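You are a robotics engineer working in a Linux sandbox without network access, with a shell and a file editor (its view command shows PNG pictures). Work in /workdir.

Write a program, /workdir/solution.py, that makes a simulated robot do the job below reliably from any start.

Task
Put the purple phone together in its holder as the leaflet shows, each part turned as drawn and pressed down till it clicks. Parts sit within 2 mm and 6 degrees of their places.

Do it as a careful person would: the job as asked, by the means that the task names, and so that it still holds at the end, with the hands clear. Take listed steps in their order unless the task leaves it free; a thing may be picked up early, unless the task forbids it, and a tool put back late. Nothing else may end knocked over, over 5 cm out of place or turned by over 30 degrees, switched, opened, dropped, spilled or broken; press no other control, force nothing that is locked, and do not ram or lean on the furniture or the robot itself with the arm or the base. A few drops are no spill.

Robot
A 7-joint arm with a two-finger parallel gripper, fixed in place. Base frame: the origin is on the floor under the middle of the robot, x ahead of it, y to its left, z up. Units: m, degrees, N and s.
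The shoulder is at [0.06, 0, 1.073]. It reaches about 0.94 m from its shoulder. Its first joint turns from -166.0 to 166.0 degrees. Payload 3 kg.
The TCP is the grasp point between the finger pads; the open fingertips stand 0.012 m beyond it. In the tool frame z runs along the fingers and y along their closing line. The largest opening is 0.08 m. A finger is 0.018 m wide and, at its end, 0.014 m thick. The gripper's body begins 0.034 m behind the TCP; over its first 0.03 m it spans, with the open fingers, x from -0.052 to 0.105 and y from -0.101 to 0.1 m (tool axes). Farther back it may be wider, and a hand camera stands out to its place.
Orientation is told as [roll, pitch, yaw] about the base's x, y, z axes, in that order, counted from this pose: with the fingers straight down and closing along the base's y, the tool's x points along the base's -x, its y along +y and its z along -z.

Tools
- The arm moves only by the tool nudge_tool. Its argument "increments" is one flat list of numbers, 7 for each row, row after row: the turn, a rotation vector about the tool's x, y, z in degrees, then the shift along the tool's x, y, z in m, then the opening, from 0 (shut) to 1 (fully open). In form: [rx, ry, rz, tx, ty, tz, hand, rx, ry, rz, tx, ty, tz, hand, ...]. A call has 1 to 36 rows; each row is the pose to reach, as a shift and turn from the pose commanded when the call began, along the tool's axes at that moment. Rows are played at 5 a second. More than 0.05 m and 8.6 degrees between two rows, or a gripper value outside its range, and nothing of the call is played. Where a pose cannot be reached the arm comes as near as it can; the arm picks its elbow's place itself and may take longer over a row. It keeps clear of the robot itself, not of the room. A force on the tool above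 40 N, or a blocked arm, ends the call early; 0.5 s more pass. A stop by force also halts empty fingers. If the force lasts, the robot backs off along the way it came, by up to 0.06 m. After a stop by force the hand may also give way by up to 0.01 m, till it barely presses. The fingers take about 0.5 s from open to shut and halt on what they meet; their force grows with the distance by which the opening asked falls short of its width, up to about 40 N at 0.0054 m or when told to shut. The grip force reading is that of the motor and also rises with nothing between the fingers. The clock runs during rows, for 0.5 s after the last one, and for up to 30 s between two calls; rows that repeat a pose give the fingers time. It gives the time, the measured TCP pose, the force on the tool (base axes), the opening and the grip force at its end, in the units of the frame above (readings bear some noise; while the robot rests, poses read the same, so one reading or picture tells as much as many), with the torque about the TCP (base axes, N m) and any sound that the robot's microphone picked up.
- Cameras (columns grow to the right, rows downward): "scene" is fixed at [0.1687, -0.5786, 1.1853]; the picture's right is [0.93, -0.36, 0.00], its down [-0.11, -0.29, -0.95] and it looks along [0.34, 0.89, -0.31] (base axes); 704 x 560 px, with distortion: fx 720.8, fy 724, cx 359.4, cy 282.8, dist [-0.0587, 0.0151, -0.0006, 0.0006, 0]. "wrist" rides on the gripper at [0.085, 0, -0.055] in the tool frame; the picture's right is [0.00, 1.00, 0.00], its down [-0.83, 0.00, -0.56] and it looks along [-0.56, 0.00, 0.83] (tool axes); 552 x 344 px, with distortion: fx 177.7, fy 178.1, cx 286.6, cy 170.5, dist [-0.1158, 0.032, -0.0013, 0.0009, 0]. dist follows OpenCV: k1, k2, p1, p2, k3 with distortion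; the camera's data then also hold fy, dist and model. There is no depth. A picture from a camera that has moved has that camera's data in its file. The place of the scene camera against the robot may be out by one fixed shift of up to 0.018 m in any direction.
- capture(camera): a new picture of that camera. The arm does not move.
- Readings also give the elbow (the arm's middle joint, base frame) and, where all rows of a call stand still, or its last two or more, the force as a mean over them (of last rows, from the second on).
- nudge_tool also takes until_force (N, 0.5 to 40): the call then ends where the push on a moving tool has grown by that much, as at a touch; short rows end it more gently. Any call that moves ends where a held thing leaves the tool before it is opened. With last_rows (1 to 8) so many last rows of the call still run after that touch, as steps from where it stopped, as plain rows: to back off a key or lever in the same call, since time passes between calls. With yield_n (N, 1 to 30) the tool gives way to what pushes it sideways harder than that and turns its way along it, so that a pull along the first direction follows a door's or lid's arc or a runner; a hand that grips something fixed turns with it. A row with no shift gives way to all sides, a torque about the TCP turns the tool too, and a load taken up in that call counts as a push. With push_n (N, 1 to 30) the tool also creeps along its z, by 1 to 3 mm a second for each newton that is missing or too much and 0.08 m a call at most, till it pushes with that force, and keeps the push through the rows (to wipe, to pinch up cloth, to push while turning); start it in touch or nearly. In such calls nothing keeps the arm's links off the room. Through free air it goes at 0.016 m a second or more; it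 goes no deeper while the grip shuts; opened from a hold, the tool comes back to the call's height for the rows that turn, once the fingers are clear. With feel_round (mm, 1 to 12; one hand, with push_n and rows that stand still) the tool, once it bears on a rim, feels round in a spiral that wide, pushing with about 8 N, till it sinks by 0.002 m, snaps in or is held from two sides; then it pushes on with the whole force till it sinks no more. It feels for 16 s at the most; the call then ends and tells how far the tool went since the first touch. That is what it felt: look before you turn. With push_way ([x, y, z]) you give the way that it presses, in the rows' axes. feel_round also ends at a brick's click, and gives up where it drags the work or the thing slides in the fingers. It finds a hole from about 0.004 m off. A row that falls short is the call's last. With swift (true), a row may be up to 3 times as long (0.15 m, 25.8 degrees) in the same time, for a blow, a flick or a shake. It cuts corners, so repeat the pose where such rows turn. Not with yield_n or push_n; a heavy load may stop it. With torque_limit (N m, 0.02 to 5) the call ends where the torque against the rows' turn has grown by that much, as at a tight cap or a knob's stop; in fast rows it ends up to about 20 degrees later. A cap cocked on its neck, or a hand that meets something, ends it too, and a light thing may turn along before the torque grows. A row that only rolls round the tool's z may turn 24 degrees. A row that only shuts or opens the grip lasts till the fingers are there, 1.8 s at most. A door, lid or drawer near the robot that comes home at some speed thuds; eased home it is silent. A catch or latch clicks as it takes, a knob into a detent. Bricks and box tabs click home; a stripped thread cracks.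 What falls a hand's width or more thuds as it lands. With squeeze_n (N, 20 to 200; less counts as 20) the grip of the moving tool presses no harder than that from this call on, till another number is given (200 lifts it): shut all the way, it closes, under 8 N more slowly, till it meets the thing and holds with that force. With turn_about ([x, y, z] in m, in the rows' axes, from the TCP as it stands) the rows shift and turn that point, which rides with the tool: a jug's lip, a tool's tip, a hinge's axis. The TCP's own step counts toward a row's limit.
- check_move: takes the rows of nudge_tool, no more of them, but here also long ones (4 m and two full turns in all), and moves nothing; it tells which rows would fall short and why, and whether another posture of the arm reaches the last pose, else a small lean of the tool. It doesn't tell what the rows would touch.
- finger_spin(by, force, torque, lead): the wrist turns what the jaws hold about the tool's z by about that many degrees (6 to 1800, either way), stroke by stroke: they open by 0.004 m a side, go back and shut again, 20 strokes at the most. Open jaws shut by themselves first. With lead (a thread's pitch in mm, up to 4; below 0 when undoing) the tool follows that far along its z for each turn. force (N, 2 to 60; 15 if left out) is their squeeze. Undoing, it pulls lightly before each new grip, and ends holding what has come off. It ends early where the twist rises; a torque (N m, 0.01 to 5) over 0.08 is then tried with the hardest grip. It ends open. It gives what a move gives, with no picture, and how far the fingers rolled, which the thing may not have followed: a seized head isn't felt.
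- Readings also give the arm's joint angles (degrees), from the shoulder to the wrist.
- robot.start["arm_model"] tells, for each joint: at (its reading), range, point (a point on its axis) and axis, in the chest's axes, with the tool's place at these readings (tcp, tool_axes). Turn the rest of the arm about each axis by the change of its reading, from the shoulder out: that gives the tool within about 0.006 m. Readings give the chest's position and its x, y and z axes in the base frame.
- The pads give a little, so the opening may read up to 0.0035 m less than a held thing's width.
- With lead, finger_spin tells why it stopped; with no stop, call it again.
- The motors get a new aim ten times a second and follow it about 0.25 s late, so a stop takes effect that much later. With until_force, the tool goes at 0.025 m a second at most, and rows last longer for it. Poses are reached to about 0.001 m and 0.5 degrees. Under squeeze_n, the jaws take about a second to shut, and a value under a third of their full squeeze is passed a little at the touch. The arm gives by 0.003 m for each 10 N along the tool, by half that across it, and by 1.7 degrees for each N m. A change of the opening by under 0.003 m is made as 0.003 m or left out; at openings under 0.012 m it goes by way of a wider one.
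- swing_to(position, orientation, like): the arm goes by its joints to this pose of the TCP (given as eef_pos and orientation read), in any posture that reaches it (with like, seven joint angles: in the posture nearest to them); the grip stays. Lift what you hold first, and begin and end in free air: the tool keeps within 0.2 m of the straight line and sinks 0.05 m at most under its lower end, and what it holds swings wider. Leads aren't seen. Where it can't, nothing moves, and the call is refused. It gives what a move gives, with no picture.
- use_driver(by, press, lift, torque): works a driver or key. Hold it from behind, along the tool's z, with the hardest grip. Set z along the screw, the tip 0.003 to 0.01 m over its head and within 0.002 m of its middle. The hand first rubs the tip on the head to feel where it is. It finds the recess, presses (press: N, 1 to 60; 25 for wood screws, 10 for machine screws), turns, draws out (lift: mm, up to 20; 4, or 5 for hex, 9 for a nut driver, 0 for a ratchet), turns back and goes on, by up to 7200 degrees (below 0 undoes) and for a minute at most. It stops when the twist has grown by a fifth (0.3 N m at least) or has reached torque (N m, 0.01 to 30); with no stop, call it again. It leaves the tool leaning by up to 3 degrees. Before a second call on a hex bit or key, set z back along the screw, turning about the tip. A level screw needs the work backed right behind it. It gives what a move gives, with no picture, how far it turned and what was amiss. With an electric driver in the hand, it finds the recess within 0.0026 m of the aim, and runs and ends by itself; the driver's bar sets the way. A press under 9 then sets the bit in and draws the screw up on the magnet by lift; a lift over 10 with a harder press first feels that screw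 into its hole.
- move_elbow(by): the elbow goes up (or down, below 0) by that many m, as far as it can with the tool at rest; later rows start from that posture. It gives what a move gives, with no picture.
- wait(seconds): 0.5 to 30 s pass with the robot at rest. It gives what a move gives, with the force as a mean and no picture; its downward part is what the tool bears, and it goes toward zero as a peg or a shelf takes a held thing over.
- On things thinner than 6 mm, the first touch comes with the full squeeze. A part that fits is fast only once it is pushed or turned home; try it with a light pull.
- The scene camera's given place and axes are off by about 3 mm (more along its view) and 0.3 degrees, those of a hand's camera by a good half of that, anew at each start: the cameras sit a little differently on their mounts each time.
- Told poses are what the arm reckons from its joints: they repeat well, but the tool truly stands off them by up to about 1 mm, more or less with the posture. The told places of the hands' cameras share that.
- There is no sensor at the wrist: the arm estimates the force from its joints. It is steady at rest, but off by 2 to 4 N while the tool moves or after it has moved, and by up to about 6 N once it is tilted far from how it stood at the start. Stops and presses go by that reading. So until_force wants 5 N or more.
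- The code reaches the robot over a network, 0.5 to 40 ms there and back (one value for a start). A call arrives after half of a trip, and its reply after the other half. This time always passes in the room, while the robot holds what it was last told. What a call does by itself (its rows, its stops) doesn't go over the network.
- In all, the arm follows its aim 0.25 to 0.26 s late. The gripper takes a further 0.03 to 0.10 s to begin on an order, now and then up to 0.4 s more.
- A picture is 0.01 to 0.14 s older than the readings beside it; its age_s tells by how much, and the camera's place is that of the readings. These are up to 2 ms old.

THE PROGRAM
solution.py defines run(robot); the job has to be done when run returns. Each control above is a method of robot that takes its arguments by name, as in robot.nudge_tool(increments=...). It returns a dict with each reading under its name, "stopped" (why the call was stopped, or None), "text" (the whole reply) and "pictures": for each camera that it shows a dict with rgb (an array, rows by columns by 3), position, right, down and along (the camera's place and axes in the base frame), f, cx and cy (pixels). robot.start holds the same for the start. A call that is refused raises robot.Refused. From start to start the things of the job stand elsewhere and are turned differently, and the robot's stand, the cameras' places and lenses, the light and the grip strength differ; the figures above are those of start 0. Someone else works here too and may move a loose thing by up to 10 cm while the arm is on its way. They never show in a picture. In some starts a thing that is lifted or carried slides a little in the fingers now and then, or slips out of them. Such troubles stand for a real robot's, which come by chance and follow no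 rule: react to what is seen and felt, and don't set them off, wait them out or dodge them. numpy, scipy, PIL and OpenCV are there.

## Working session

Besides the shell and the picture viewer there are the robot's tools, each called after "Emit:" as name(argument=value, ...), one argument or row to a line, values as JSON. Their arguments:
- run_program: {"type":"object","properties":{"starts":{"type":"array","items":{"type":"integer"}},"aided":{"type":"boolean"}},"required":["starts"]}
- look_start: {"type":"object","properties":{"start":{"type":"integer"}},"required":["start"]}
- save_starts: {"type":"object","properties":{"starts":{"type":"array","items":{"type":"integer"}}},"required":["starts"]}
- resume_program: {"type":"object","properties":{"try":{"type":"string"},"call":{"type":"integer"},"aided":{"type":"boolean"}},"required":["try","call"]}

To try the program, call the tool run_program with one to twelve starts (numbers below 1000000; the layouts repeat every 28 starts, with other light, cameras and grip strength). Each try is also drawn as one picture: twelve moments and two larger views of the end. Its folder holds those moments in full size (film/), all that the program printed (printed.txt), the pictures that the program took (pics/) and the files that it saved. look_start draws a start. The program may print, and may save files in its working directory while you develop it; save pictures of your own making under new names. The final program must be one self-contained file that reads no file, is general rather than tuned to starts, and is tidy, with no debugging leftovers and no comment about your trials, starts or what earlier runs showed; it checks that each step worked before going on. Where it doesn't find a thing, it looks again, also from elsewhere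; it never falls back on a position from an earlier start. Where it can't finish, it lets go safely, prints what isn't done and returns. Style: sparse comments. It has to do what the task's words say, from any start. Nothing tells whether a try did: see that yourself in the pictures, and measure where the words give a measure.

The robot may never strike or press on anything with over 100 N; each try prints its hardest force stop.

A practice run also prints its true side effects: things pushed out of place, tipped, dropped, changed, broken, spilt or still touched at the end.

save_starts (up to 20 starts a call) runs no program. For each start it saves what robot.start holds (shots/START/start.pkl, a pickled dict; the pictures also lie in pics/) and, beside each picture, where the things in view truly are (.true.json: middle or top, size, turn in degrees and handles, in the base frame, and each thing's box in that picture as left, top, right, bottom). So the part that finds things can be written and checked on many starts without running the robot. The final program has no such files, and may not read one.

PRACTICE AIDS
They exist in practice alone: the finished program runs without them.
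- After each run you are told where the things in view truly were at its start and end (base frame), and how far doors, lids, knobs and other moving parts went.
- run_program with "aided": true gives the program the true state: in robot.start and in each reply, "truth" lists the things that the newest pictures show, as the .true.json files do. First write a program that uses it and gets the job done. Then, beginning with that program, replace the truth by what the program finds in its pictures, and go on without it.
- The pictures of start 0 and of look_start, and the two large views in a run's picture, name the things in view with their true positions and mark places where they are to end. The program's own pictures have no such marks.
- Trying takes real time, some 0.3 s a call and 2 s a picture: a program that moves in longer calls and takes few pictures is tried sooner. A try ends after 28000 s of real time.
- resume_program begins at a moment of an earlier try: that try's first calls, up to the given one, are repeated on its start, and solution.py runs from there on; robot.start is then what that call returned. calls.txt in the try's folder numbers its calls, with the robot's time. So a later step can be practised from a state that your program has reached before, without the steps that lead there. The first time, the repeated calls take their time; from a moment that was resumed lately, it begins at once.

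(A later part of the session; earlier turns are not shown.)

```bash
cd /workdir && cat build.sh && wc -l src/*
```

```text
#!/bin/bash
cd /workdir
if [ "$1" = final ]; then cat src/p[0-9]*.py | grep -v '#D$' | sed -E 's/, tag=("[^"]*"|part\.name \+ "[^"]*")//; s/\(self, tag=""\)/(self)/' > solution.py
else cat src/p[0-9]*.py src/dev_tail.py $2 > solution.py; fi
python3 -m py_compile solution.py
   31 src/dev_tail.py
   58 src/p1_geometry.py
   85 src/p2_shapes.py
  105 src/p3_parts.py
  456 src/p4_vision.py
  186 src/p5_arm.py
  588 src/p6_job.py
 1509 total
```

```bash
cd /workdir && cat src/p1* src/p2*
```

```text
"""Puts the purple phone together in its holder. Lengths are in mm, angles in degrees, poses are 4x4 matrices."""
from dataclasses import dataclass, replace
from itertools import product

import cv2
import numpy as np
from scipy.spatial.transform import Rotation


# ---------------------------------------------------------------- geometry

def twist(values):
    pose = np.eye(4)
    pose[:3, :3] = Rotation.from_rotvec(values[3:6], degrees=True).as_matrix()
    pose[:3, 3] = values[:3]
    return pose


def untwist(pose):
    return np.r_[pose[:3, 3], Rotation.from_matrix(pose[:3, :3]).as_rotvec(degrees=True)]


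def frame(x=0.0, y=0.0, z=0.0, yaw=0.0):
    return twist([x, y, z, 0, 0, yaw])


def at_height(pose, z):
    return frame(z=z - pose[2, 3]) @ pose


def inv(pose):
    return np.linalg.inv(pose)


def apply(pose, points):
    return np.asarray(points, float) @ pose[:3, :3].T + pose[:3, 3]


def yaw_of(pose):
    return np.degrees(np.arctan2(-pose[0, 1], pose[1, 1]))


def tilt_of(pose):
    return np.degrees(np.arccos(np.clip(pose[2, 2], -1, 1)))


def levelled(pose):
    return frame(*pose[:3, 3], yaw_of(pose))


def wrap(angle, period=360.0):
    return (angle + period / 2) % period - period / 2


def apart(a, b):
    return np.hypot(*(a[:2, 3] - b[:2, 3]))


# ---------------------------------------------------------------- the kit
# A shape is a list of rounded boxes (x, y, length, width, radius, foot, top, colour), lowest first.

def slab(length, width, radius, top, colour, x=0, y=0, foot=0):
    return x, y, length, width, radius, foot, top, colour


def mark(x, y, length, width, z, colour, radius=0.2):
    return x, y, length, width, radius, z, z, colour


def disc(x, y, diameter, z, colour):
    return mark(x, y, diameter, diameter, z, colour, diameter / 2)


def camera_module(size, colour):
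    return [slab(size, size, 0.6, 3, "black"), mark(0, 0, size - 0.3, size - 0.3, 3, colour),
            slab(0.78 * size, 0.78 * size, 0.39 * size, 3.6, "lens", foot=3), disc(0, 0, 0.56 * size, 3.7, "glass")]


def shield(length, width, holes):
    return [slab(length, width, 0.6, 2.15, "steel")] + [disc(x, y, 1, 2.15, "black") for x, y in holes]


def fence(x, y, length, width):
    return [slab(length - 2.5, 0.9, 0.1, 2.6, "tin", x, y + side * width / 2, 1.3) for side in (-1, 1)] + \
        [slab(0.9, width - 2.5, 0.1, 2.6, "tin", x + side * length / 2, y, 1.3) for side in (-1, 1)]


def card_reader(x, width):
    return [slab(13, width, 0.3, 2.8, "chip", x, -21, 1.3)] + \
        [mark(x + i * 3.5, -21 + j * 2, 2.3, 1.3, 2.8, "gold") for i in (-1, 0, 1) for j in (-1, 1)]


CORNERS = [(i, j) for i in (-1, 1) for j in (-1, 1)]
SCREWS = [disc(93 * i, 43 * j, size, -6.85, colour) for size, colour in ((7.8, "silver"), (3.3, "black"))
          for i, j in CORNERS]
HOLDER = [slab(202.5, 102.5, 6, -7.8, "slate", foot=-13.8), disc(-84.5, 0, 12, -7.8, "red"),
          mark(0, -45.7, 55, 5, -7.8, "tin"), *SCREWS, slab(126, 50, 2, 0, "chip", foot=-7.8),
          *[slab(22, 6, 0.3, 3.1, "steel", 59.1 * i, 36.4 * j, -7.8) for i, j in CORNERS],
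          *[slab(6, 22, 0.3, 3.1, "steel", 73.3 * i, 22 * j, -7.8) for i, j in CORNERS]]
CHASSIS_MARKS = [mark(-43, 15.85, 16, 20, 1.85, "yellow", 0.5), mark(9, 8.85, 72, 34, 1.85, "black"),
                 mark(-6, -21.1, 32, 8, 1.85, "pink", 1)]
BOARD_MARKS = [mark(-39, 17, 10.5, 12.5, 1.4, "chip"), mark(-11, -21, 23.5, 5.4, 1.4, "chip"),
               mark(-39, -3, 8, 8, 1.4, "black"), mark(-39, -19, 10, 10, 1.4, "black"),
               mark(-39, -3, 5.5, 5.5, 1.4, "gold"), mark(-39, -19, 5.5, 5.5, 1.4, "gold"),
               mark(47.5, -21.1, 2.7, 8.1, 1.4, "gold"), *card_reader(15.5, 10), *card_reader(34, 9),
               *fence(-39, 17, 18.6, 20.6), *fence(-39, -3, 11.6, 11.6), *fence(-39, -19, 13.6, 13.6),
               *fence(-11, -21, 31.6, 13.6)]
SHAPES = {
    "chassis": [slab(140, 66, 9, 3.6, "silver"), *CHASSIS_MARKS, mark(-61.5, 15.7, 8.6, 7.6, 2, "grey"),
                mark(-61.5, 0, 6.6, 12.6, 2, "grey"), mark(-61.5, -16, 7.6, 7.6, 2, "grey"),
                disc(57.5, 23.6, 7.6, 2, "grey"), mark(57.9, 8.2, 13.6, 14.6, 2, "grey"),
                mark(57.5, -14.8, 13.6, 24.2, 2, "grey")],
    "port board": [slab(15, 25.5, 0.5, 1.3, "olive"), mark(0, 0, 14.9, 25.4, 1.3, "green"),
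                   mark(-4, -6.3, 2.7, 8.2, 1.5, "gold"), slab(7, 8.8, 0.8, 4.3, "steel", 4, 6.2, 1.3)],
    "logic board": [slab(22, 58, 0.5, 1.3, "teal", x=-39), slab(100, 16, 0.5, 1.3, "teal", y=-21), *BOARD_MARKS],
    "headphone module": [slab(10, 9, 1, 4, "white"), mark(3.15, 0, 2.5, 6.9, 4, "orange")],
    "ear speaker": [slab(7.9, 13.9, 1.5, 3.9, "black"), mark(0, 0, 4.6, 10.5, 4, "steel", 2.2)],
    "selfie camera": camera_module(8.9, "blue"),
    "coin motor": [slab(9, 9, 4.5, 4, "steel"), disc(0, 0, 6.4, 4.1, "red")],
    "speaker block": [slab(14.9, 15.9, 2, 4.9, "black"), mark(0, 0, 10.1, 12.1, 5, "copper", 3),
                      mark(0, 0, 5.9, 7.9, 5, "chip", 1.8)],
    "square shield": shield(17, 19, [(5 * i, 4.75 * j) for i in (-1, 0, 1) for j in (-1, 1)]),
    "zoom camera": camera_module(9.9, "brass"),
    "wide camera": camera_module(12, "steel"),
    "memory card": [slab(15, 11, 0.8, 0.7, "red"), mark(-5, 0, 4, 9.6, 0.7, "white")],
    "micro sim": [slab(15, 12, 0.8, 0.7, "yellow"), mark(-4.9, 0, 3.5, 10.1, 0.7, "navy")],
    "long shield": shield(30, 12, [(4.6 * (i - 2.5), 3 * j) for i in range(6) for j in (-1, 1)]),
    "link board": [slab(15, 11, 0.5, 2.3, "black"), mark(0, 0, 14.8, 10.7, 2.3, "steel"),
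                   mark(0, 0, 6.3, 10.4, 2.3, "orange")],
    "pouch battery": [slab(75.6, 37.6, 1.5, 4, "black"), mark(-32, 0, 9.8, 34.4, 4, "yellow", 1),
                      mark(5.1, 0, 62.4, 34.4, 4, "white", 1)],
    "antenna cover": [slab(7.6, 2.2, 0.3, 4.5, "grey", y=-24), slab(7.6, 2.2, 0.3, 4.5, "grey", y=24),
                      slab(7.6, 50, 0.6, 5.7, "tin", foot=4.5),
                      *[mark(x * s, y * s, length, width, 5.7, "brass") for s in (-1, 1)
                        for x, y, length, width in ((0, 20.9, 5.2, 1.3), (2, 14.5, 1.3, 14), (-2, 12, 1.3, 19))]],
    "charging coil": [slab(75.6, 37.6, 0.5, 0.85, "black"), mark(-26.9, 0, 20.4, 12.5, 0.9, "orange"),
                      disc(5.1, 0, 35.1, 0.9, "copper"), disc(5.1, 0, 12.7, 0.9, "black")],
    "back shell": [slab(140.2, 66.1, 9, 5.2, "purple"), mark(28, 0, 29, 4, 5.2, "lilac"),
                   disc(-43, -3, 9.4, 4.9, "mat"), disc(-43, -19, 9.4, 4.9, "mat")],
    "camera bezel": [slab(17, 33, 3.5, 2.1, "steel"), mark(0, 0, 16.2, 32.3, 2.1, "black", 3),
                     *[disc(0, y, size, 2.1, colour) for size, colour in ((11.2, "silver"), (9, "black"), (4.4, "navy"))
                       for y in (-8, 8)]],
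}
```

```bash
cd /workdir && cat src/p3* src/p4*
```

```text
PALETTE = dict(
    silver=(94, 93, 84), yellow=(153, 121, 19), black=(28, 28, 27), pink=(122, 81, 63), grey=(46, 47, 41),
    green=(21, 65, 38), gold=(120, 95, 40), steel=(95, 95, 92), teal=(16, 46, 54), chip=(30, 31, 30),
    tin=(63, 71, 70), white=(149, 148, 140), orange=(143, 81, 21), blue=(40, 64, 92), lens=(29, 30, 29),
    glass=(36, 37, 38), red=(127, 39, 35), copper=(89, 60, 37), brass=(105, 84, 51), navy=(37, 37, 44),
    purple=(52, 34, 68), lilac=(82, 68, 92), slate=(33, 37, 41), mat=(1, 85, 120), table=(105, 121, 105),
    olive=(44, 63, 51))


@dataclass(frozen=True)
class Part:
    """The phone's frame has its origin on the holder's pad and the holder's arrow at -x; a part's lies on its foot."""

    name: str
    mat: str
    rest: tuple     # x, y and turn of its labelled post on the mat
    seat: tuple     # x, y and z in the phone, once it is home
    grip: tuple     # x, y and z of the fingertips in the part's frame, and the hand's heading
    width: float    # between the fingers
    floor: float    # z in the phone above which the fingertips clear its neighbours
    press: tuple    # x, y and z in the phone of the spot to press, once it is home
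    tumbled: list = None        # its shape while it does not lie right side up
    upright: tuple = (0,) * 6   # its own frame as seen from that shape's

    @property
    def shape(self):
        return self.tumbled or SHAPES[self.name]

    @property
    def body(self):
        return max(self.shape, key=lambda layer: layer[2] * layer[3])

    @property
    def size(self):
        return radius_of(self.shape)

    @property
    def is_card(self):
        return self.name in ("memory card", "micro sim")

    def lying_at(self, pose):
        """The part and its pose, told anew with the side that is down as its foot."""
        turns = [twist([0, 0, 0, *angles, 0]) for angles in ((0, 0), (0, 180), (90, 0), (-90, 0), (0, 90), (0, -90))]
        turn, solids = min(turns, key=lambda turn: tilt_of(pose @ inv(turn))), []
        if turn is turns[0]:
            return self, pose
        for x, y, length, width, radius, foot, top, colour in self.shape:
            ends = apply(turn, [(x - length / 2, y - width / 2, foot), (x + length / 2, y + width / 2, top)]).round(3)
            solids += [(ends.min(0), ends.max(0), radius if turn is turns[1] else 0.3, colour)] * (top > foot)
        base = min(low[2] for low, *_ in solids)
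        shape = [(*(low + high)[:2] / 2, *(high - low)[:2], radius, low[2] - base, high[2] - base, colour)
                 for low, high, radius, colour in sorted(solids, key=lambda solid: solid[1][2])]
        upright = frame(z=-base) @ turn
        return replace(self, tumbled=shape, upright=tuple(untwist(upright))), pose @ inv(upright)

    @property
    def footprint(self):
        """Points that cover the part's underside."""
        return np.array([(x + i * (a / 2 + 0.5), y + j * (b / 2 + 0.5), 0) for x, y, a, b, *_ in self.shape
                         for i in np.linspace(-1, 1, 2 + int(a / 5)) for j in np.linspace(-1, 1, 2 + int(b / 5))])


STEPS = [
    Part("chassis", "large", (0, -94, 0), (0, 0, 0), (0, 0, -3, 180), 66, -5, (9, 8.85, 2.4)),
    Part("port board", "small", (-81, 46, 0), (57.5, -14.8, 2.3), (2.5, 0, -2.3, 180), 25.5, 4.6, (60, -14.7, 6.6)),
    Part("logic board", "large", (0, 0, 0), (-4, 0, 2.4), (2, -21, -2.3, 180), 16, 4.6, (-8, -21, 5.3)),
    Part("headphone module", "small", (81, 46, 0), (-61.5, 15.75, 2.4), (0, 0, -1.5, 90), 10, 5.9, (-61.5, 17, 6.5)),
    Part("ear speaker", "small", (27, 46, 0), (-61.5, 0, 2.4), (0, 0, -1.5, 90), 8, 5.9, (-61.5, 0, 6.5)),
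    Part("selfie camera", "small", (-27, 46, 0), (-61.5, -16, 2.4), (0, 0, -2, 90), 9, 5.9, (-61.5, -18, 6.7)),
    Part("coin motor", "small", (-27, -4, 0), (57.5, 23.6, 2.3), (2.5, 0, -1.5, 180), 9, 5.3, (60, 24, 6.3)),
    Part("speaker block", "small", (-81, -4, 0), (57.9, 8.3, 2.4), (2, 0, -0.5, 180), 16, 7.2, (59, 8.3, 7.3)),
    Part("square shield", "small", (-81, -56, 0), (-43, 17, 4.5), (0, 0, -2, 180), 19, 5.9, (-43, 18, 6.6)),
    Part("zoom camera", "small", (81, -4, 0), (-43, -3, 4.5), (0, 0, -2, 180), 10, 7.2, (-43, -3, 8.6)),
    Part("wide camera", "small", (27, -4, 0), (-43, -19, 4.5), (0, -3, -2, 90), 12, 7.2, (-43, -21, 8.4)),
    Part("memory card", "small", (81, -56, 0), (30, -21, 5.3), (-3.5, 0, -2.4, 180), 11, 6.9, (30, -27, 6.4)),
    Part("micro sim", "small", (27, -56, 0), (11.5, -21, 5.3), (0, 0, -2.4, 180), 12, 6.9, (11.5, -21, 6.4)),
    Part("long shield", "small", (-27, -56, 0), (-15, -21, 4), (6, 0, -2, 180), 12, 5.9, (-15, -27, 6.5)),
    Part("link board", "small", (-81, -108, 0), (48.5, -21, 3.9), (0, -3, -1.8, 90), 15, 7, (52, -24, 6.2)),
    Part("pouch battery", "small", (-54, 108, 0), (9, 8.85, 2.5), (0, 0, -1.5, 180), 38, 7.1, (9, 8.85, 6.8)),
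    Part("antenna cover", "small", (-27, -108, -90), (-61.5, 0, 2.4), (0, 0, 1, 180), 50, 4.6, (-61.5, 0, 8)),
    Part("charging coil", "small", (54, 108, 0), (9, 8.85, 7), (0, 0, -2.8, 180), 38, 7.4, (9, 8.85, 7.9)),
    Part("back shell", "large", (0, 96, 0), (0, 0, 4.3), (0, 0, -1, 180), 66, -5, (0, 0, 9.5)),
    Part("camera bezel", "small", (27, -108, 90), (-43, -11, 9.5), (0, 0, -2, 90), 17, 10.5, (-43, -11, 11.6)),
]
MATS = {"small": slab(222, 288, 7, -8, "mat", foot=-11), "large": slab(178, 288, 7, -8, "mat", foot=-11)}
BAY_GUIDES = [slab(9, 9, 0, 7.7, "silver", 9 + 35 * i, 8.85 + 16 * j) for i, j in CORNERS]
POST_TOP, TABLE = -2.8, -13.8
BENCH_GUESS = 754.0


def shifted(shape, x, y, turn=0, z=0):
    """A shape moved by x, y, z after a turn by a multiple of 90 degrees."""
    pose, across = frame(x, y, 0, turn), round(turn / 90) % 2
    return [(*apply(pose, [cx, cy, 0])[:2], *((b, a) if across else (a, b)), radius, foot + z, top + z, colour)
            for cx, cy, a, b, radius, foot, top, colour in shape]


def laid_mat(name, parts):
    return [MATS[name]] + [layer for part in parts if part.mat == name for layer in shifted(part.shape, *part.rest)]


def post_under(part):
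    layers = [layer for layer in part.shape if layer[5] == 0 or layer is part.body]
    return [slab(a - inset, b - inset, 0, foot, "mat", x, y, -8) for x, y, a, b, _, foot, *_ in layers
            if (inset := max(min(a, b) / 4, 2.5)) < min(a, b)]


# ---------------------------------------------------------------- seeing

FINGER = [(12, 9, 15), (-8, 10, 20), (-20, 11, 31), (-34, 11, 33)]  # z, half width, thickness


class View:
    """One picture with its lens and its camera's pose; `clear` is 0 where the hand hides the room."""

    known_rays = {}

    def __init__(self, picture, mount=np.eye(4)):
        self.rgb = picture["rgb"].astype(np.float32)
        self.size = np.array(self.rgb.shape[1::-1])
        u, _, vt = np.linalg.svd(np.array([picture[k] for k in ("right", "down", "along")], float).T)
        self.pose = frame(*np.array(picture["position"]) * 1000)
        self.pose[:3, :3] = u @ vt
        self.pose = self.pose @ mount
        self.focal = np.array([picture["f"], picture.get("fy", picture["f"])], float)
        self.centre = np.array([picture["cx"], picture["cy"]], float)
        self.dist = np.array(picture.get("dist", np.zeros(5)), float)
        self.clear = np.ones(self.rgb.shape[:2], np.float32)

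    def hide_hand(self, tool, opening):
        seen = inv(self.pose) @ tool
        for side in (-1, 1):
            corners = [(i * half, side * (opening / 2 + j * thickness), z)
                       for z, half, thickness in FINGER for i in (-1, 1) for j in (0, 1)]
            cv2.fillConvexPoly(self.clear, cv2.convexHull(np.int32(np.round(self.pixels(apply(seen, corners))))), 0)
        self.clear[int(self.pixels(apply(seen, [0, 0, -27]))[1]):] = 0

    def hide(self, shape, pose):
        for u0, v0, u1, v1 in self.boxes(inv(self.pose) @ pose, shape, 3):
            self.clear[v0:v1, u0:u1] = 0

    @property
    def exposure(self):
        """How bright the mats are in this picture, against the palette."""
        blue = self.rgb[..., 2][is_blue(self.rgb)]
        return float(np.median(blue)) / 115 if len(blue) else 1.0

    @property
    def rays(self):
        key = (*self.focal, *self.centre, *self.dist)
        if key not in self.known_rays:
            grid = np.stack(np.meshgrid(*map(np.arange, self.size)), -1).astype(float)
            lens = np.array([[self.focal[0], 0, self.centre[0]], [0, self.focal[1], self.centre[1]], [0, 0, 1]])
            flat = cv2.undistortPointsIter(grid.reshape(-1, 1, 2), lens, self.dist, None, None, (3, 60, 1e-7))
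            self.known_rays[key] = np.float32(np.dstack([flat.reshape(grid.shape), np.ones(grid.shape[:2])]))
        return self.known_rays[key]

    @property
    def trusted(self):
        """1 where the room is seen well: away from the hand and from the picture's far corners and rim."""
        within = self.clear * (np.linalg.norm(self.rays, axis=2) < 2)
        return cv2.erode(within, np.ones((5, 5)), borderValue=0)

    def pixels(self, points):
        """Pixels of points given in the camera's frame."""
        depth = np.maximum(points[..., 2], 1.0)
        x, y = (np.clip(points[..., i] / depth, -3, 3) for i in (0, 1))
        k1, k2, p1, p2, k3 = self.dist
        r2 = x * x + y * y
        gain = 1 + r2 * (k1 + r2 * (k2 + r2 * k3))
        bent = [x * gain + 2 * p1 * x * y + p2 * (r2 + 2 * x * x), y * gain + p1 * (r2 + 2 * y * y) + 2 * p2 * x * y]
        return np.stack(bent, -1) * self.focal + self.centre

    def boxes(self, seen, shape, margin):
        """Pixel bounds of each layer of a shape whose pose in the camera's frame is `seen`."""
        corners = [[(x + i * a / 2, y + j * b / 2, z) for i in (-1, 0, 1) for j in (-1, 0, 1) for z in (foot, top)]
                   for x, y, a, b, _, foot, top, _ in shape]
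        uv = self.pixels(apply(seen, corners))
        return np.clip(np.c_[uv.min(1) - margin, uv.max(1) + margin + 1], 0, np.tile(self.size, 2)).astype(int)

    def from_above(self, plane, ticks):
        """The picture laid out on a grid in the plane z = 0 of a pose, and where the camera sees that plane."""
        uv = np.float32(self.pixels(apply(inv(self.pose) @ plane, flat_grid(ticks))))
        return cv2.remap(self.rgb, uv, None, cv2.INTER_LINEAR), cv2.remap(self.clear, uv, None, cv2.INTER_LINEAR) > 0.99


def flat_grid(ticks):
    return np.dstack([*np.meshgrid(ticks, ticks), np.zeros((len(ticks), len(ticks)))])


def blur(image, sigma):
    return cv2.GaussianBlur(image, (0, 0), sigma).reshape(image.shape)


def is_blue(rgb):
    return rgb[..., 2] > 1.5 * rgb[..., 0] + 25


def outline_distance(px, py, layer):
    x, y, length, width, radius = map(float, layer[:5])
    qx, qy = np.abs(px - x) - (length / 2 - radius), np.abs(py - y) - (width / 2 - radius)
    return np.hypot(np.maximum(qx, 0), np.maximum(qy, 0)) + np.minimum(np.maximum(qx, qy), 0) - radius


def radius_of(shape):
    return max(np.hypot(abs(x) + length / 2, abs(y) + width / 2) for x, y, length, width, *_ in shape)


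def tones(rgb):
    """Colours on a scale on which hue counts for more than brightness, which varies with shadow and gloss."""
    levels = 200 * np.log((rgb + 25) / 90)
    return levels - 0.7 * levels.mean(-1, keepdims=True)


def likeness(photo, seen, plan, counts):
    """Correlation of the plan with the photo at each shift, over the pixels that are seen and that count."""
    def sums(image, kernel):
        return cv2.matchTemplate(image, kernel, cv2.TM_CCORR)

    photo, plan = tones(photo) * seen[..., None], tones(plan) * counts[..., None]
    area = np.maximum(sums(seen, counts), 1)
    photo_sum = np.dstack([sums(channel, counts) for channel in cv2.split(photo)])
    plan_sum = np.dstack([sums(seen, channel) for channel in cv2.split(plan)])
    shared = sums(photo, plan) - (photo_sum * plan_sum).sum(2) / area
    photo_spread = sums((photo ** 2).sum(2), counts) - (photo_sum ** 2).sum(2) / area
    plan_spread = sums(seen, (plan ** 2).sum(2)) - (plan_sum ** 2).sum(2) / area
    scores = shared / np.sqrt((np.abs(photo_spread) + 20 * area) * (np.abs(plan_spread) + 20 * area))
    return scores * np.minimum(area / (0.7 * counts.sum() + 1), 1)


def search(views, shape, around, within, turns, ground, step, avoid=()):
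    """The pose in the plane of `around` at which the shape's plan best fits the views, and its score.

    With no `ground` colour to surround the plan, only the pattern on its face counts.
    """
    margin = 3 * step + 1 if ground else -1.2
    half = int((radius_of(shape) + abs(margin)) / step) + 1
    span = int(within / step) + 1
    grid = flat_grid(np.arange(-half, half + 1) * step)
    plan, nearest = np.float32(grid * 0 + PALETTE[ground or shape[0][7]]), np.inf
    for layer in shape:
        distance = outline_distance(grid[..., 0], grid[..., 1], layer)
        plan += np.float32(np.clip(0.5 - distance / step, 0, 1))[..., None] * (np.float32(PALETTE[layer[7]]) - plan)
        nearest = np.minimum(nearest, distance)
    plan, counts = blur(plan, 1.0), np.float32(nearest < margin)
    photos = [view.from_above(around @ frame(z=shape[0][6]), np.arange(-half - span, half + span + 1) * step)
              for view in views]
    places = apply(around, flat_grid(np.arange(-span, span + 1) * step))
    allowed = np.linalg.norm(places - around[:3, 3], axis=2) <= within
    for other, radius in avoid:
        allowed &= np.linalg.norm(places[..., :2] - other[:2, 3], axis=2) > radius
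    best = around, 0.0
    for turn in turns:
        spin = cv2.getRotationMatrix2D((half, half), -float(turn), 1)
        turned, mask = (cv2.warpAffine(image, spin, counts.shape) for image in (plan, counts))
        scores = [likeness(photo, np.float32(seen), turned, np.float32(mask > 0.99)) for photo, seen in photos]
        scores = np.mean(scores, axis=0) * allowed - 0.0002 * abs(turn)
        row, column = np.unravel_index(scores.argmax(), scores.shape)
        if scores[row, column] > best[1]:
            best = around @ frame((column - span) * step, (row - span) * step, 0, turn), float(scores[row, column])
    return best


def between_mats(view, step=5):
    """The likeliest rough pose of a dark plate that has a blue mat at either end, and its score."""
    def share(mask, length, width, x=0, y=0):
        return np.roll(cv2.blur(np.float32(mask), (length // step, width // step)), (-y // step, -x // step), (0, 1))

    ticks, found = np.arange(-850, 851, step), []
    for turn in range(-150, 61, 5):
        plane = frame(0, 0, BENCH_GUESS, turn)
        photo, seen = view.from_above(plane, ticks)
        blue = is_blue(photo)
        dark = seen & ~blue & (photo.max(2) < 0.55 * np.median(view.rgb))
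        scores = share(dark, 200, 100) * (1 - share(dark, 200, 40, y=-75)) * (ticks[:, None] > 300)
        scores *= (0.1 + share(blue, 100, 220, 215, -30)) * (0.1 + share(blue, 100, 220, -215, -30))
        row, column = np.unravel_index(scores.argmax(), scores.shape)
        found.append((plane @ frame(ticks[column], ticks[row]), scores.max()))
< truncated lines 279-308 >
...np.float32(inv(seen))
        eye, rays = back[:3, 3], self.view.rays[self.area] @ back[:3, :3].T
        slant = rays[..., :2] / np.maximum(-rays[..., 2:], 0.02)
        image = np.zeros((*rays.shape[:2], colours.shape[1]), np.float32)
        boxes = np.clip(self.view.boxes(seen, self.shape, 2), np.tile(self.low, 2), np.tile(self.high, 2))
        for layer, (u0, v0, u1, v1) in zip(self.shape, boxes - np.tile(self.low, 2)):
            if u1 - u0 < 2 or v1 - v0 < 2:
                continue
            at, (foot, top, name) = np.s_[v0:v1, u0:u1], layer[5:]
            cuts = [outline_distance(*(eye[i] + slant[at][..., i] * (eye[2] - z) for i in (0, 1)), layer)
                    for z in np.linspace(top, foot, 1 + min(int(np.ceil(top - foot)), 5), dtype=np.float32)]
            for face, distance in [(name + " side", np.min(cuts, 0))] * int(top > foot) + [(name, cuts[0])]:
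                image[at] += coverage(distance)[..., None] * (colours[self.names.index(face)] - image[at])
        return blur(image, 0.9)

    def draw(self, seen, colours):
        return self.edges(self.paint(seen, colours))

    def explain(self, values):
        """Face colours that come nearest to the given weighted pixel values."""
        basis = self.basis * self.trust
        return np.linalg.solve(basis.T @ basis + 0.02 * np.eye(len(self.names)), basis.T @ values)

    def compare(self, seen):
        basis = self.draw(seen, np.eye(len(self.names), dtype=np.float32))
        self.band = np.abs(basis).max(2) > 0.01
        self.basis, data = basis[self.band], self.data[self.band]
        self.trust = np.ones((len(data), 1), np.float32)
        for _ in range(2):
            self.colours = np.float32(self.explain(data * self.trust))
            self.drawn = self.basis @ self.colours
            miss = np.linalg.norm(data - self.drawn, axis=1, keepdims=True)
            self.noise = max(np.median(miss), 1.0) if len(miss) else 1.0
            self.trust = (1 + (miss / (2.5 * self.noise)) ** 2) ** -0.5
        self.score = float(((data ** 2).sum() - (miss ** 2).sum()) / ((data ** 2).sum() + 1e-6))
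        return ((data - self.drawn) * self.trust / self.noise).ravel()

    def change(self, seen):
        """How the drawing differs at a nearby pose, less what other colours would explain."""
        step = (self.draw(seen, self.colours)[self.band] - self.drawn) * self.trust
        return ((step - (self.basis * self.trust) @ self.explain(step)) / self.noise).ravel()


def fit(views, shape, seen_by, spread, scales=(2.0, 0.7)):
    """The parameters for which seen_by(view, parameters) lays the shape onto each view, and the worst view's score.

    `spread` tells how far each parameter is expected to lie from zero.
    """
    spread = np.asarray(spread, float)
    free, values, matches = np.flatnonzero(spread), np.zeros(len(spread)), []
    for scale in scales:
        matches = [match for view in views if (match := Match(view, shape, seen_by(view, values), scale)).usable]
        for _ in range(8 if matches else 0):
            residual = np.concatenate([match.compare(seen_by(match.view, values)) for match in matches])
            slopes = np.array([np.concatenate([match.change(seen_by(match.view, values + nudge)) for match in matches])
                               for nudge in 0.05 * np.eye(len(values))[free]]) / 0.05
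            prior = ((3 + 3 * scale) / spread[free]) ** 2
            step = np.linalg.solve(slopes @ slopes.T + np.diag(prior), slopes @ residual - prior * values[free])
            largest = np.abs(step).max()
            values[free] += step * (0.5 + scale) / max(largest, 0.5 + scale)
            if largest < 0.05 * scale:
                break
    return values, min((match.score for match in matches), default=0.0)


def refine(views, shape, pose, spread, scales=(2.0, 0.7)):
    values, score = fit(views, shape, lambda view, p: inv(view.pose) @ pose @ twist(p), spread, scales)
    return pose @ twist(values), score


class Relief:
    """The height of the room on a grid of millimetres, from shapes that lie level at their poses."""

    def __init__(self, things, table):
        self.table, self.grid = table, np.full((2400, 2400), table, np.float32)
        layers = [(pose[2, 3] + top, apply(pose, [(x + i * a / 2, y + i * j * b / 2, 0) for i, j in CORNERS]))
                  for pose, shape in things for x, y, a, b, _, _, top, _ in shape]
        for top, corners in sorted(layers, key=lambda layer: layer[0]):
            cv2.fillConvexPoly(self.grid, np.int32(np.round(corners[:, :2])) + 1200, float(top))

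    def under(self, points):
        cells = np.int32(np.clip(points[..., :2] + 1200.5, 0, 2399))
        return self.grid[cells[..., 1], cells[..., 0]]

    def clearance(self, points):
        return (points[..., 2] - self.under(points)).min()

    def meets(self, eye, rays):
        """Where rays that go down from a point first meet the room."""
        slant = rays / np.maximum(-rays[..., 2:], 0.01)
        drop = np.full(rays.shape[:-1], eye[2] - self.table, np.float32)
        for z in self.table + np.arange(1.5, 26, 1.5):
            drop[self.under(eye + slant * np.float32(eye[2] - z)) > z - 0.75] = eye[2] - z
        return eye + slant * drop[..., None]


# ---------------------------------------------------------------- seeing a stray part

def cells(length, pitch):
    count = int(np.ceil(length / pitch))
    return length * ((np.arange(count) + 0.5) / count - 0.5), length / count


def patches(layer, marks, pitch):
    """Small patches that cover one layer: each with its middle, its normal scaled by its area, and its colour."""
    x, y, length, width, radius, foot, top, colour = layer
    (us, du), (vs, dv), (ws, dw) = (cells(side, pitch) for side in (length, width, top - foot))
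    for spot in product(x + us, y + vs):
        if outline_distance(*spot, layer) < 0:
            painted = [mark[7] for mark in marks if abs(mark[6] - top) < 2 and outline_distance(*spot, mark) < 0]
            yield (*spot, top), (0, 0, du * dv), (colour, *painted)[-1]
            yield (*spot, foot), (0, 0, -du * dv), colour
    rim = [((u, side * width / 2), du) for u in us for side in (-1, 1)]
    rim += [((side * length / 2, v), dv) for v in vs for side in (-1, 1)]
    core = np.array([length, width]) / 2 - radius
    for (spot, span), w in product(rim, ws):
        inner = np.clip(spot, -core, core)
        out = (spot - inner) / np.linalg.norm(spot - inner)
        yield (*(inner + radius * out + (x, y)), (foot + top) / 2 + w), (*out * span * dw, 0), colour


class Skin:
    """The patches that make up the outside of a shape, round its middle."""

    def __init__(self, shape):
        self.size = radius_of(shape)
        solids, marks = ([layer for layer in shape if (layer[6] > layer[5]) == solid] for solid in (True, False))
        points, normals, colours = map(np.array, zip(*[
            patch for layer in solids for patch in patches(layer, marks, max(self.size ** 0.8 / 4.5, 1.2))]))
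        x, y, z = (points + 0.05 * normals / np.linalg.norm(normals, axis=1, keepdims=True)).T
        shown = np.all([(outline_distance(x, y, layer) > 0) | (z < layer[5]) | (z > layer[6]) for layer in solids], 0)
        self.middle = (points.min(0) + points.max(0)) / 2
        self.points, self.normals = np.float32(points[shown] - self.middle), np.float32(normals[shown])
        self.names, self.colours = np.unique(colours[shown], return_inverse=True)
        self.mean_outline = np.linalg.norm(self.normals, axis=1).sum() / 4


def misfit(rgb, low, high, dimmest, brightest):
    """How far colours are from a range of colours that may be lit more or less brightly; hue counts most."""
    low, high = np.float32(low), np.float32(high)
    light = np.clip(2 * rgb.sum(-1) / ((low + high).sum(-1) + 1), dimmest, brightest)[..., None]
    r, g, b = np.moveaxis(np.log((rgb + 45) / (np.clip(rgb, low * light, high * light) + 45)), -1, 0)
    return (121 * (r - b)) ** 2 + (99 * (r + b - 2 * g)) ** 2 + (48 * (r + g + b)) ** 2


class Witness:
    """How much better each of a skin's colours explains the pixels round a spot than the room as it was, -1 to 1."""

    def __init__(self, view, skin, spot, reach, room, earlier, exposure):
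        self.view = view
        u0, v0, u1, v1 = view.boxes(inv(view.pose) @ spot, [slab(2 * reach, 2 * reach, 0, 20, "", foot=-10)], 2)[0]
        self.evidence = np.zeros((len(skin.names), *view.clear.shape), np.float32)
        self.ground = np.zeros((*view.clear.shape, 3), np.float32)
        if min(u1 - u0, v1 - v0) < 2:
            return
        area = np.s_[v0:v1, u0:u1]
        photo = blur(view.rgb[area], 0.7) / exposure
        rays = np.float32(view.rays[area] @ view.pose[:3, :3].T)
        self.ground[area] = ground = room.meets(np.float32(view.pose[:3, 3]), rays)
        height = ground[..., 2] - room.table
        mat, table = (misfit(photo, PALETTE[name], PALETTE[name], dimmest, 1.25)
                      for name, dimmest in (("mat", 0.4), ("table", 0.6)))
        old, known = np.where(cv2.erode(height, np.ones((7, 7))) < 1, np.minimum(mat, table), mat), height < 5
        for before in earlier:
            same = np.linalg.norm((before.pose - view.pose)[:3, 3]) < 3
            slack, window, light = (0.4, 3, (0.9, 1.07)) if same else (1, 5, (0.75, 1.2))
            uv = np.float32(before.pixels(np.float32(apply(inv(before.pose), ground))))
            image = blur(before.rgb, 0.9) / exposure
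            spans = [extreme(image, np.ones((window, window))) - image for extreme in (cv2.erode, cv2.dilate)]
            bounds = [cv2.remap(image + slack * (span - span.clip(-4, 4)), uv, None, cv2.INTER_LINEAR)
                      for span in spans]
            seen = cv2.remap(before.trusted, uv, None, cv2.INTER_LINEAR) > 0.99
            old, known = np.where(seen, np.minimum(old, misfit(photo, *bounds, *light)), old), known | seen
        new = np.array([misfit(photo, PALETTE[name], PALETTE[name], 0.65, 1.2) for name in skin.names])
        new = np.minimum(new, np.minimum(new.min(0), 250) + 0.6 * old + 50) + 20
        counts = view.trusted[area] * known * (rays[..., 2] < -0.25)
        self.evidence[:, v0:v1, u0:u1] = (old - new) / (old + new + 60) * counts

    def support(self, skin, turns, places, points):
        """The evidence summed over the outline of the skin, for each of many poses."""
        back = np.float32(inv(self.view.pose))
        pixels = self.view.pixels(points @ back[:3, :3].T + back[:3, 3])
        u, v = np.moveaxis(np.int32(np.clip(pixels + 0.5, 0, self.view.size - 1)), -1, 0)
        towards = np.float32(self.view.pose[:3, 3] - places)
        towards /= np.linalg.norm(towards, axis=1, keepdims=True)
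        facing = np.maximum(np.einsum("nij,ni->nj", turns, towards) @ skin.normals.T, 0)
        return (facing * self.evidence[skin.colours, v, u]).sum(1) / skin.mean_outline

    def peaks(self, size):
        """The places that look most like the part, each with how much."""
        sigma = 1 + size / 5
        strength = blur(np.maximum(self.evidence.max(0), 0), sigma)
        tops = (strength == cv2.dilate(strength, np.ones((int(5 * sigma),) * 2))) & (strength > 0.08)
        return [(frame(*place), amount) for place, amount in zip(self.ground[tops], strength[tops])]


class Swarm:
    """Finds the pose of a skin, in any attitude, that the witnesses support best and that rests on the relief."""

    quarter_turns = Rotation.create_group("O")
    bearings = np.float32([np.cos(np.arange(6) * np.pi / 3), np.sin(np.arange(6) * np.pi / 3)])

    def __init__(self, skin, witnesses, relief, dice):
        self.skin, self.witnesses, self.relief, self.dice = skin, witnesses, relief, dice

    def laid_out(self, turns, places):
        return self.skin.points @ np.float32(turns.as_matrix().transpose(0, 2, 1)) + np.float32(places)[:, None]

    def score(self, turns, places):
        points, matrices = self.laid_out(turns, places), np.float32(turns.as_matrix())
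        support = [witness.support(self.skin, matrices, places, points) for witness in self.witnesses]
        gaps = points[..., 2] - self.relief.under(points)
        buried = gaps < -2
        gaps[buried] = 6
        outwards = (points - places[:, None])[..., :2] @ self.bearings
        highest = np.where(outwards > 0, gaps[..., None], 6).min(1).max(1)  # no side of the middle may hang in the air
        unsteady = 0.05 * (highest - gaps.min(1)) + 0.035 * np.maximum(gaps.min(1) - 1, 0)
        return np.mean(support, axis=0) - 0.7 * buried.mean(1) - unsteady

    def climb(self, turns, places, keep, tries, steps):
        """Keeps the best poses and improves each by random steps; gives them best first."""
        best = np.argsort(-self.score(turns, places))[:keep]
        for step in steps:
            parents = np.repeat(best, tries)
            jumps = self.dice.normal(0, step, (len(parents), 6)) * (self.dice.random((len(parents), 6)) < 0.6)
            jumps[::tries] = 0
            turns = Rotation.from_rotvec(jumps[:, 3:] * 1.8 / self.skin.size) * turns[parents]
            places = places[parents] + jumps[:, :3]
            scores = self.score(turns, places)
            best = scores.reshape(-1, tries).argmax(1) + np.arange(0, len(parents), tries)
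        best = best[np.argsort(-scores[best])]
        return turns[best], places[best]

    def search(self, spot, reach, count):
        """The best pose within reach of a spot; a large part stays face up and near the spot's heading."""
        tumbles, stride, dice = self.skin.size < 30, 1.2 + self.skin.size / 12, self.dice
        leans = dice.normal(0, 20 if tumbles else 8, (count, 3)) * [1, 1, 0] * (dice.random((count, 1)) < 0.4)
        spins = (yaw_of(spot) + dice.uniform(-45, 45, (count, 1))) * [0, 0, 1]
        turns = Rotation.from_rotvec(leans, degrees=True) * Rotation.from_rotvec(spins, degrees=True)
        if tumbles:
            turns = turns * self.quarter_turns[dice.integers(24, size=count)]
        places = spot[:3, 3] + dice.normal(0, reach / 2, (count, 3))
        points = self.laid_out(turns, places)
        places[:, 2] += np.quantile(self.relief.under(points) - points[..., 2], 0.95, axis=1)
        turns, places = self.climb(turns, places, count // 80, 12, stride * np.geomspace(1, 0.4, 7))
        if tumbles:
            which, quarter = np.divmod(np.arange(3 * 24), 24)
            turns, places = self.climb(turns[which] * self.quarter_turns[quarter], places[which], count // 140, 12,
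                                       stride * np.geomspace(0.6, 0.25, 5))
        turns, places = self.climb(turns, places, count // 600, 40, np.geomspace(0.4 * stride, 0.12, 10))
        return twist([*places[0], *turns[0].as_rotvec(degrees=True)]) @ frame(*-self.skin.middle)

    def rate(self, pose):
        return float(self.score(Rotation.from_matrix(pose[None, :3, :3]), apply(pose, [self.skin.middle]))[0])
```

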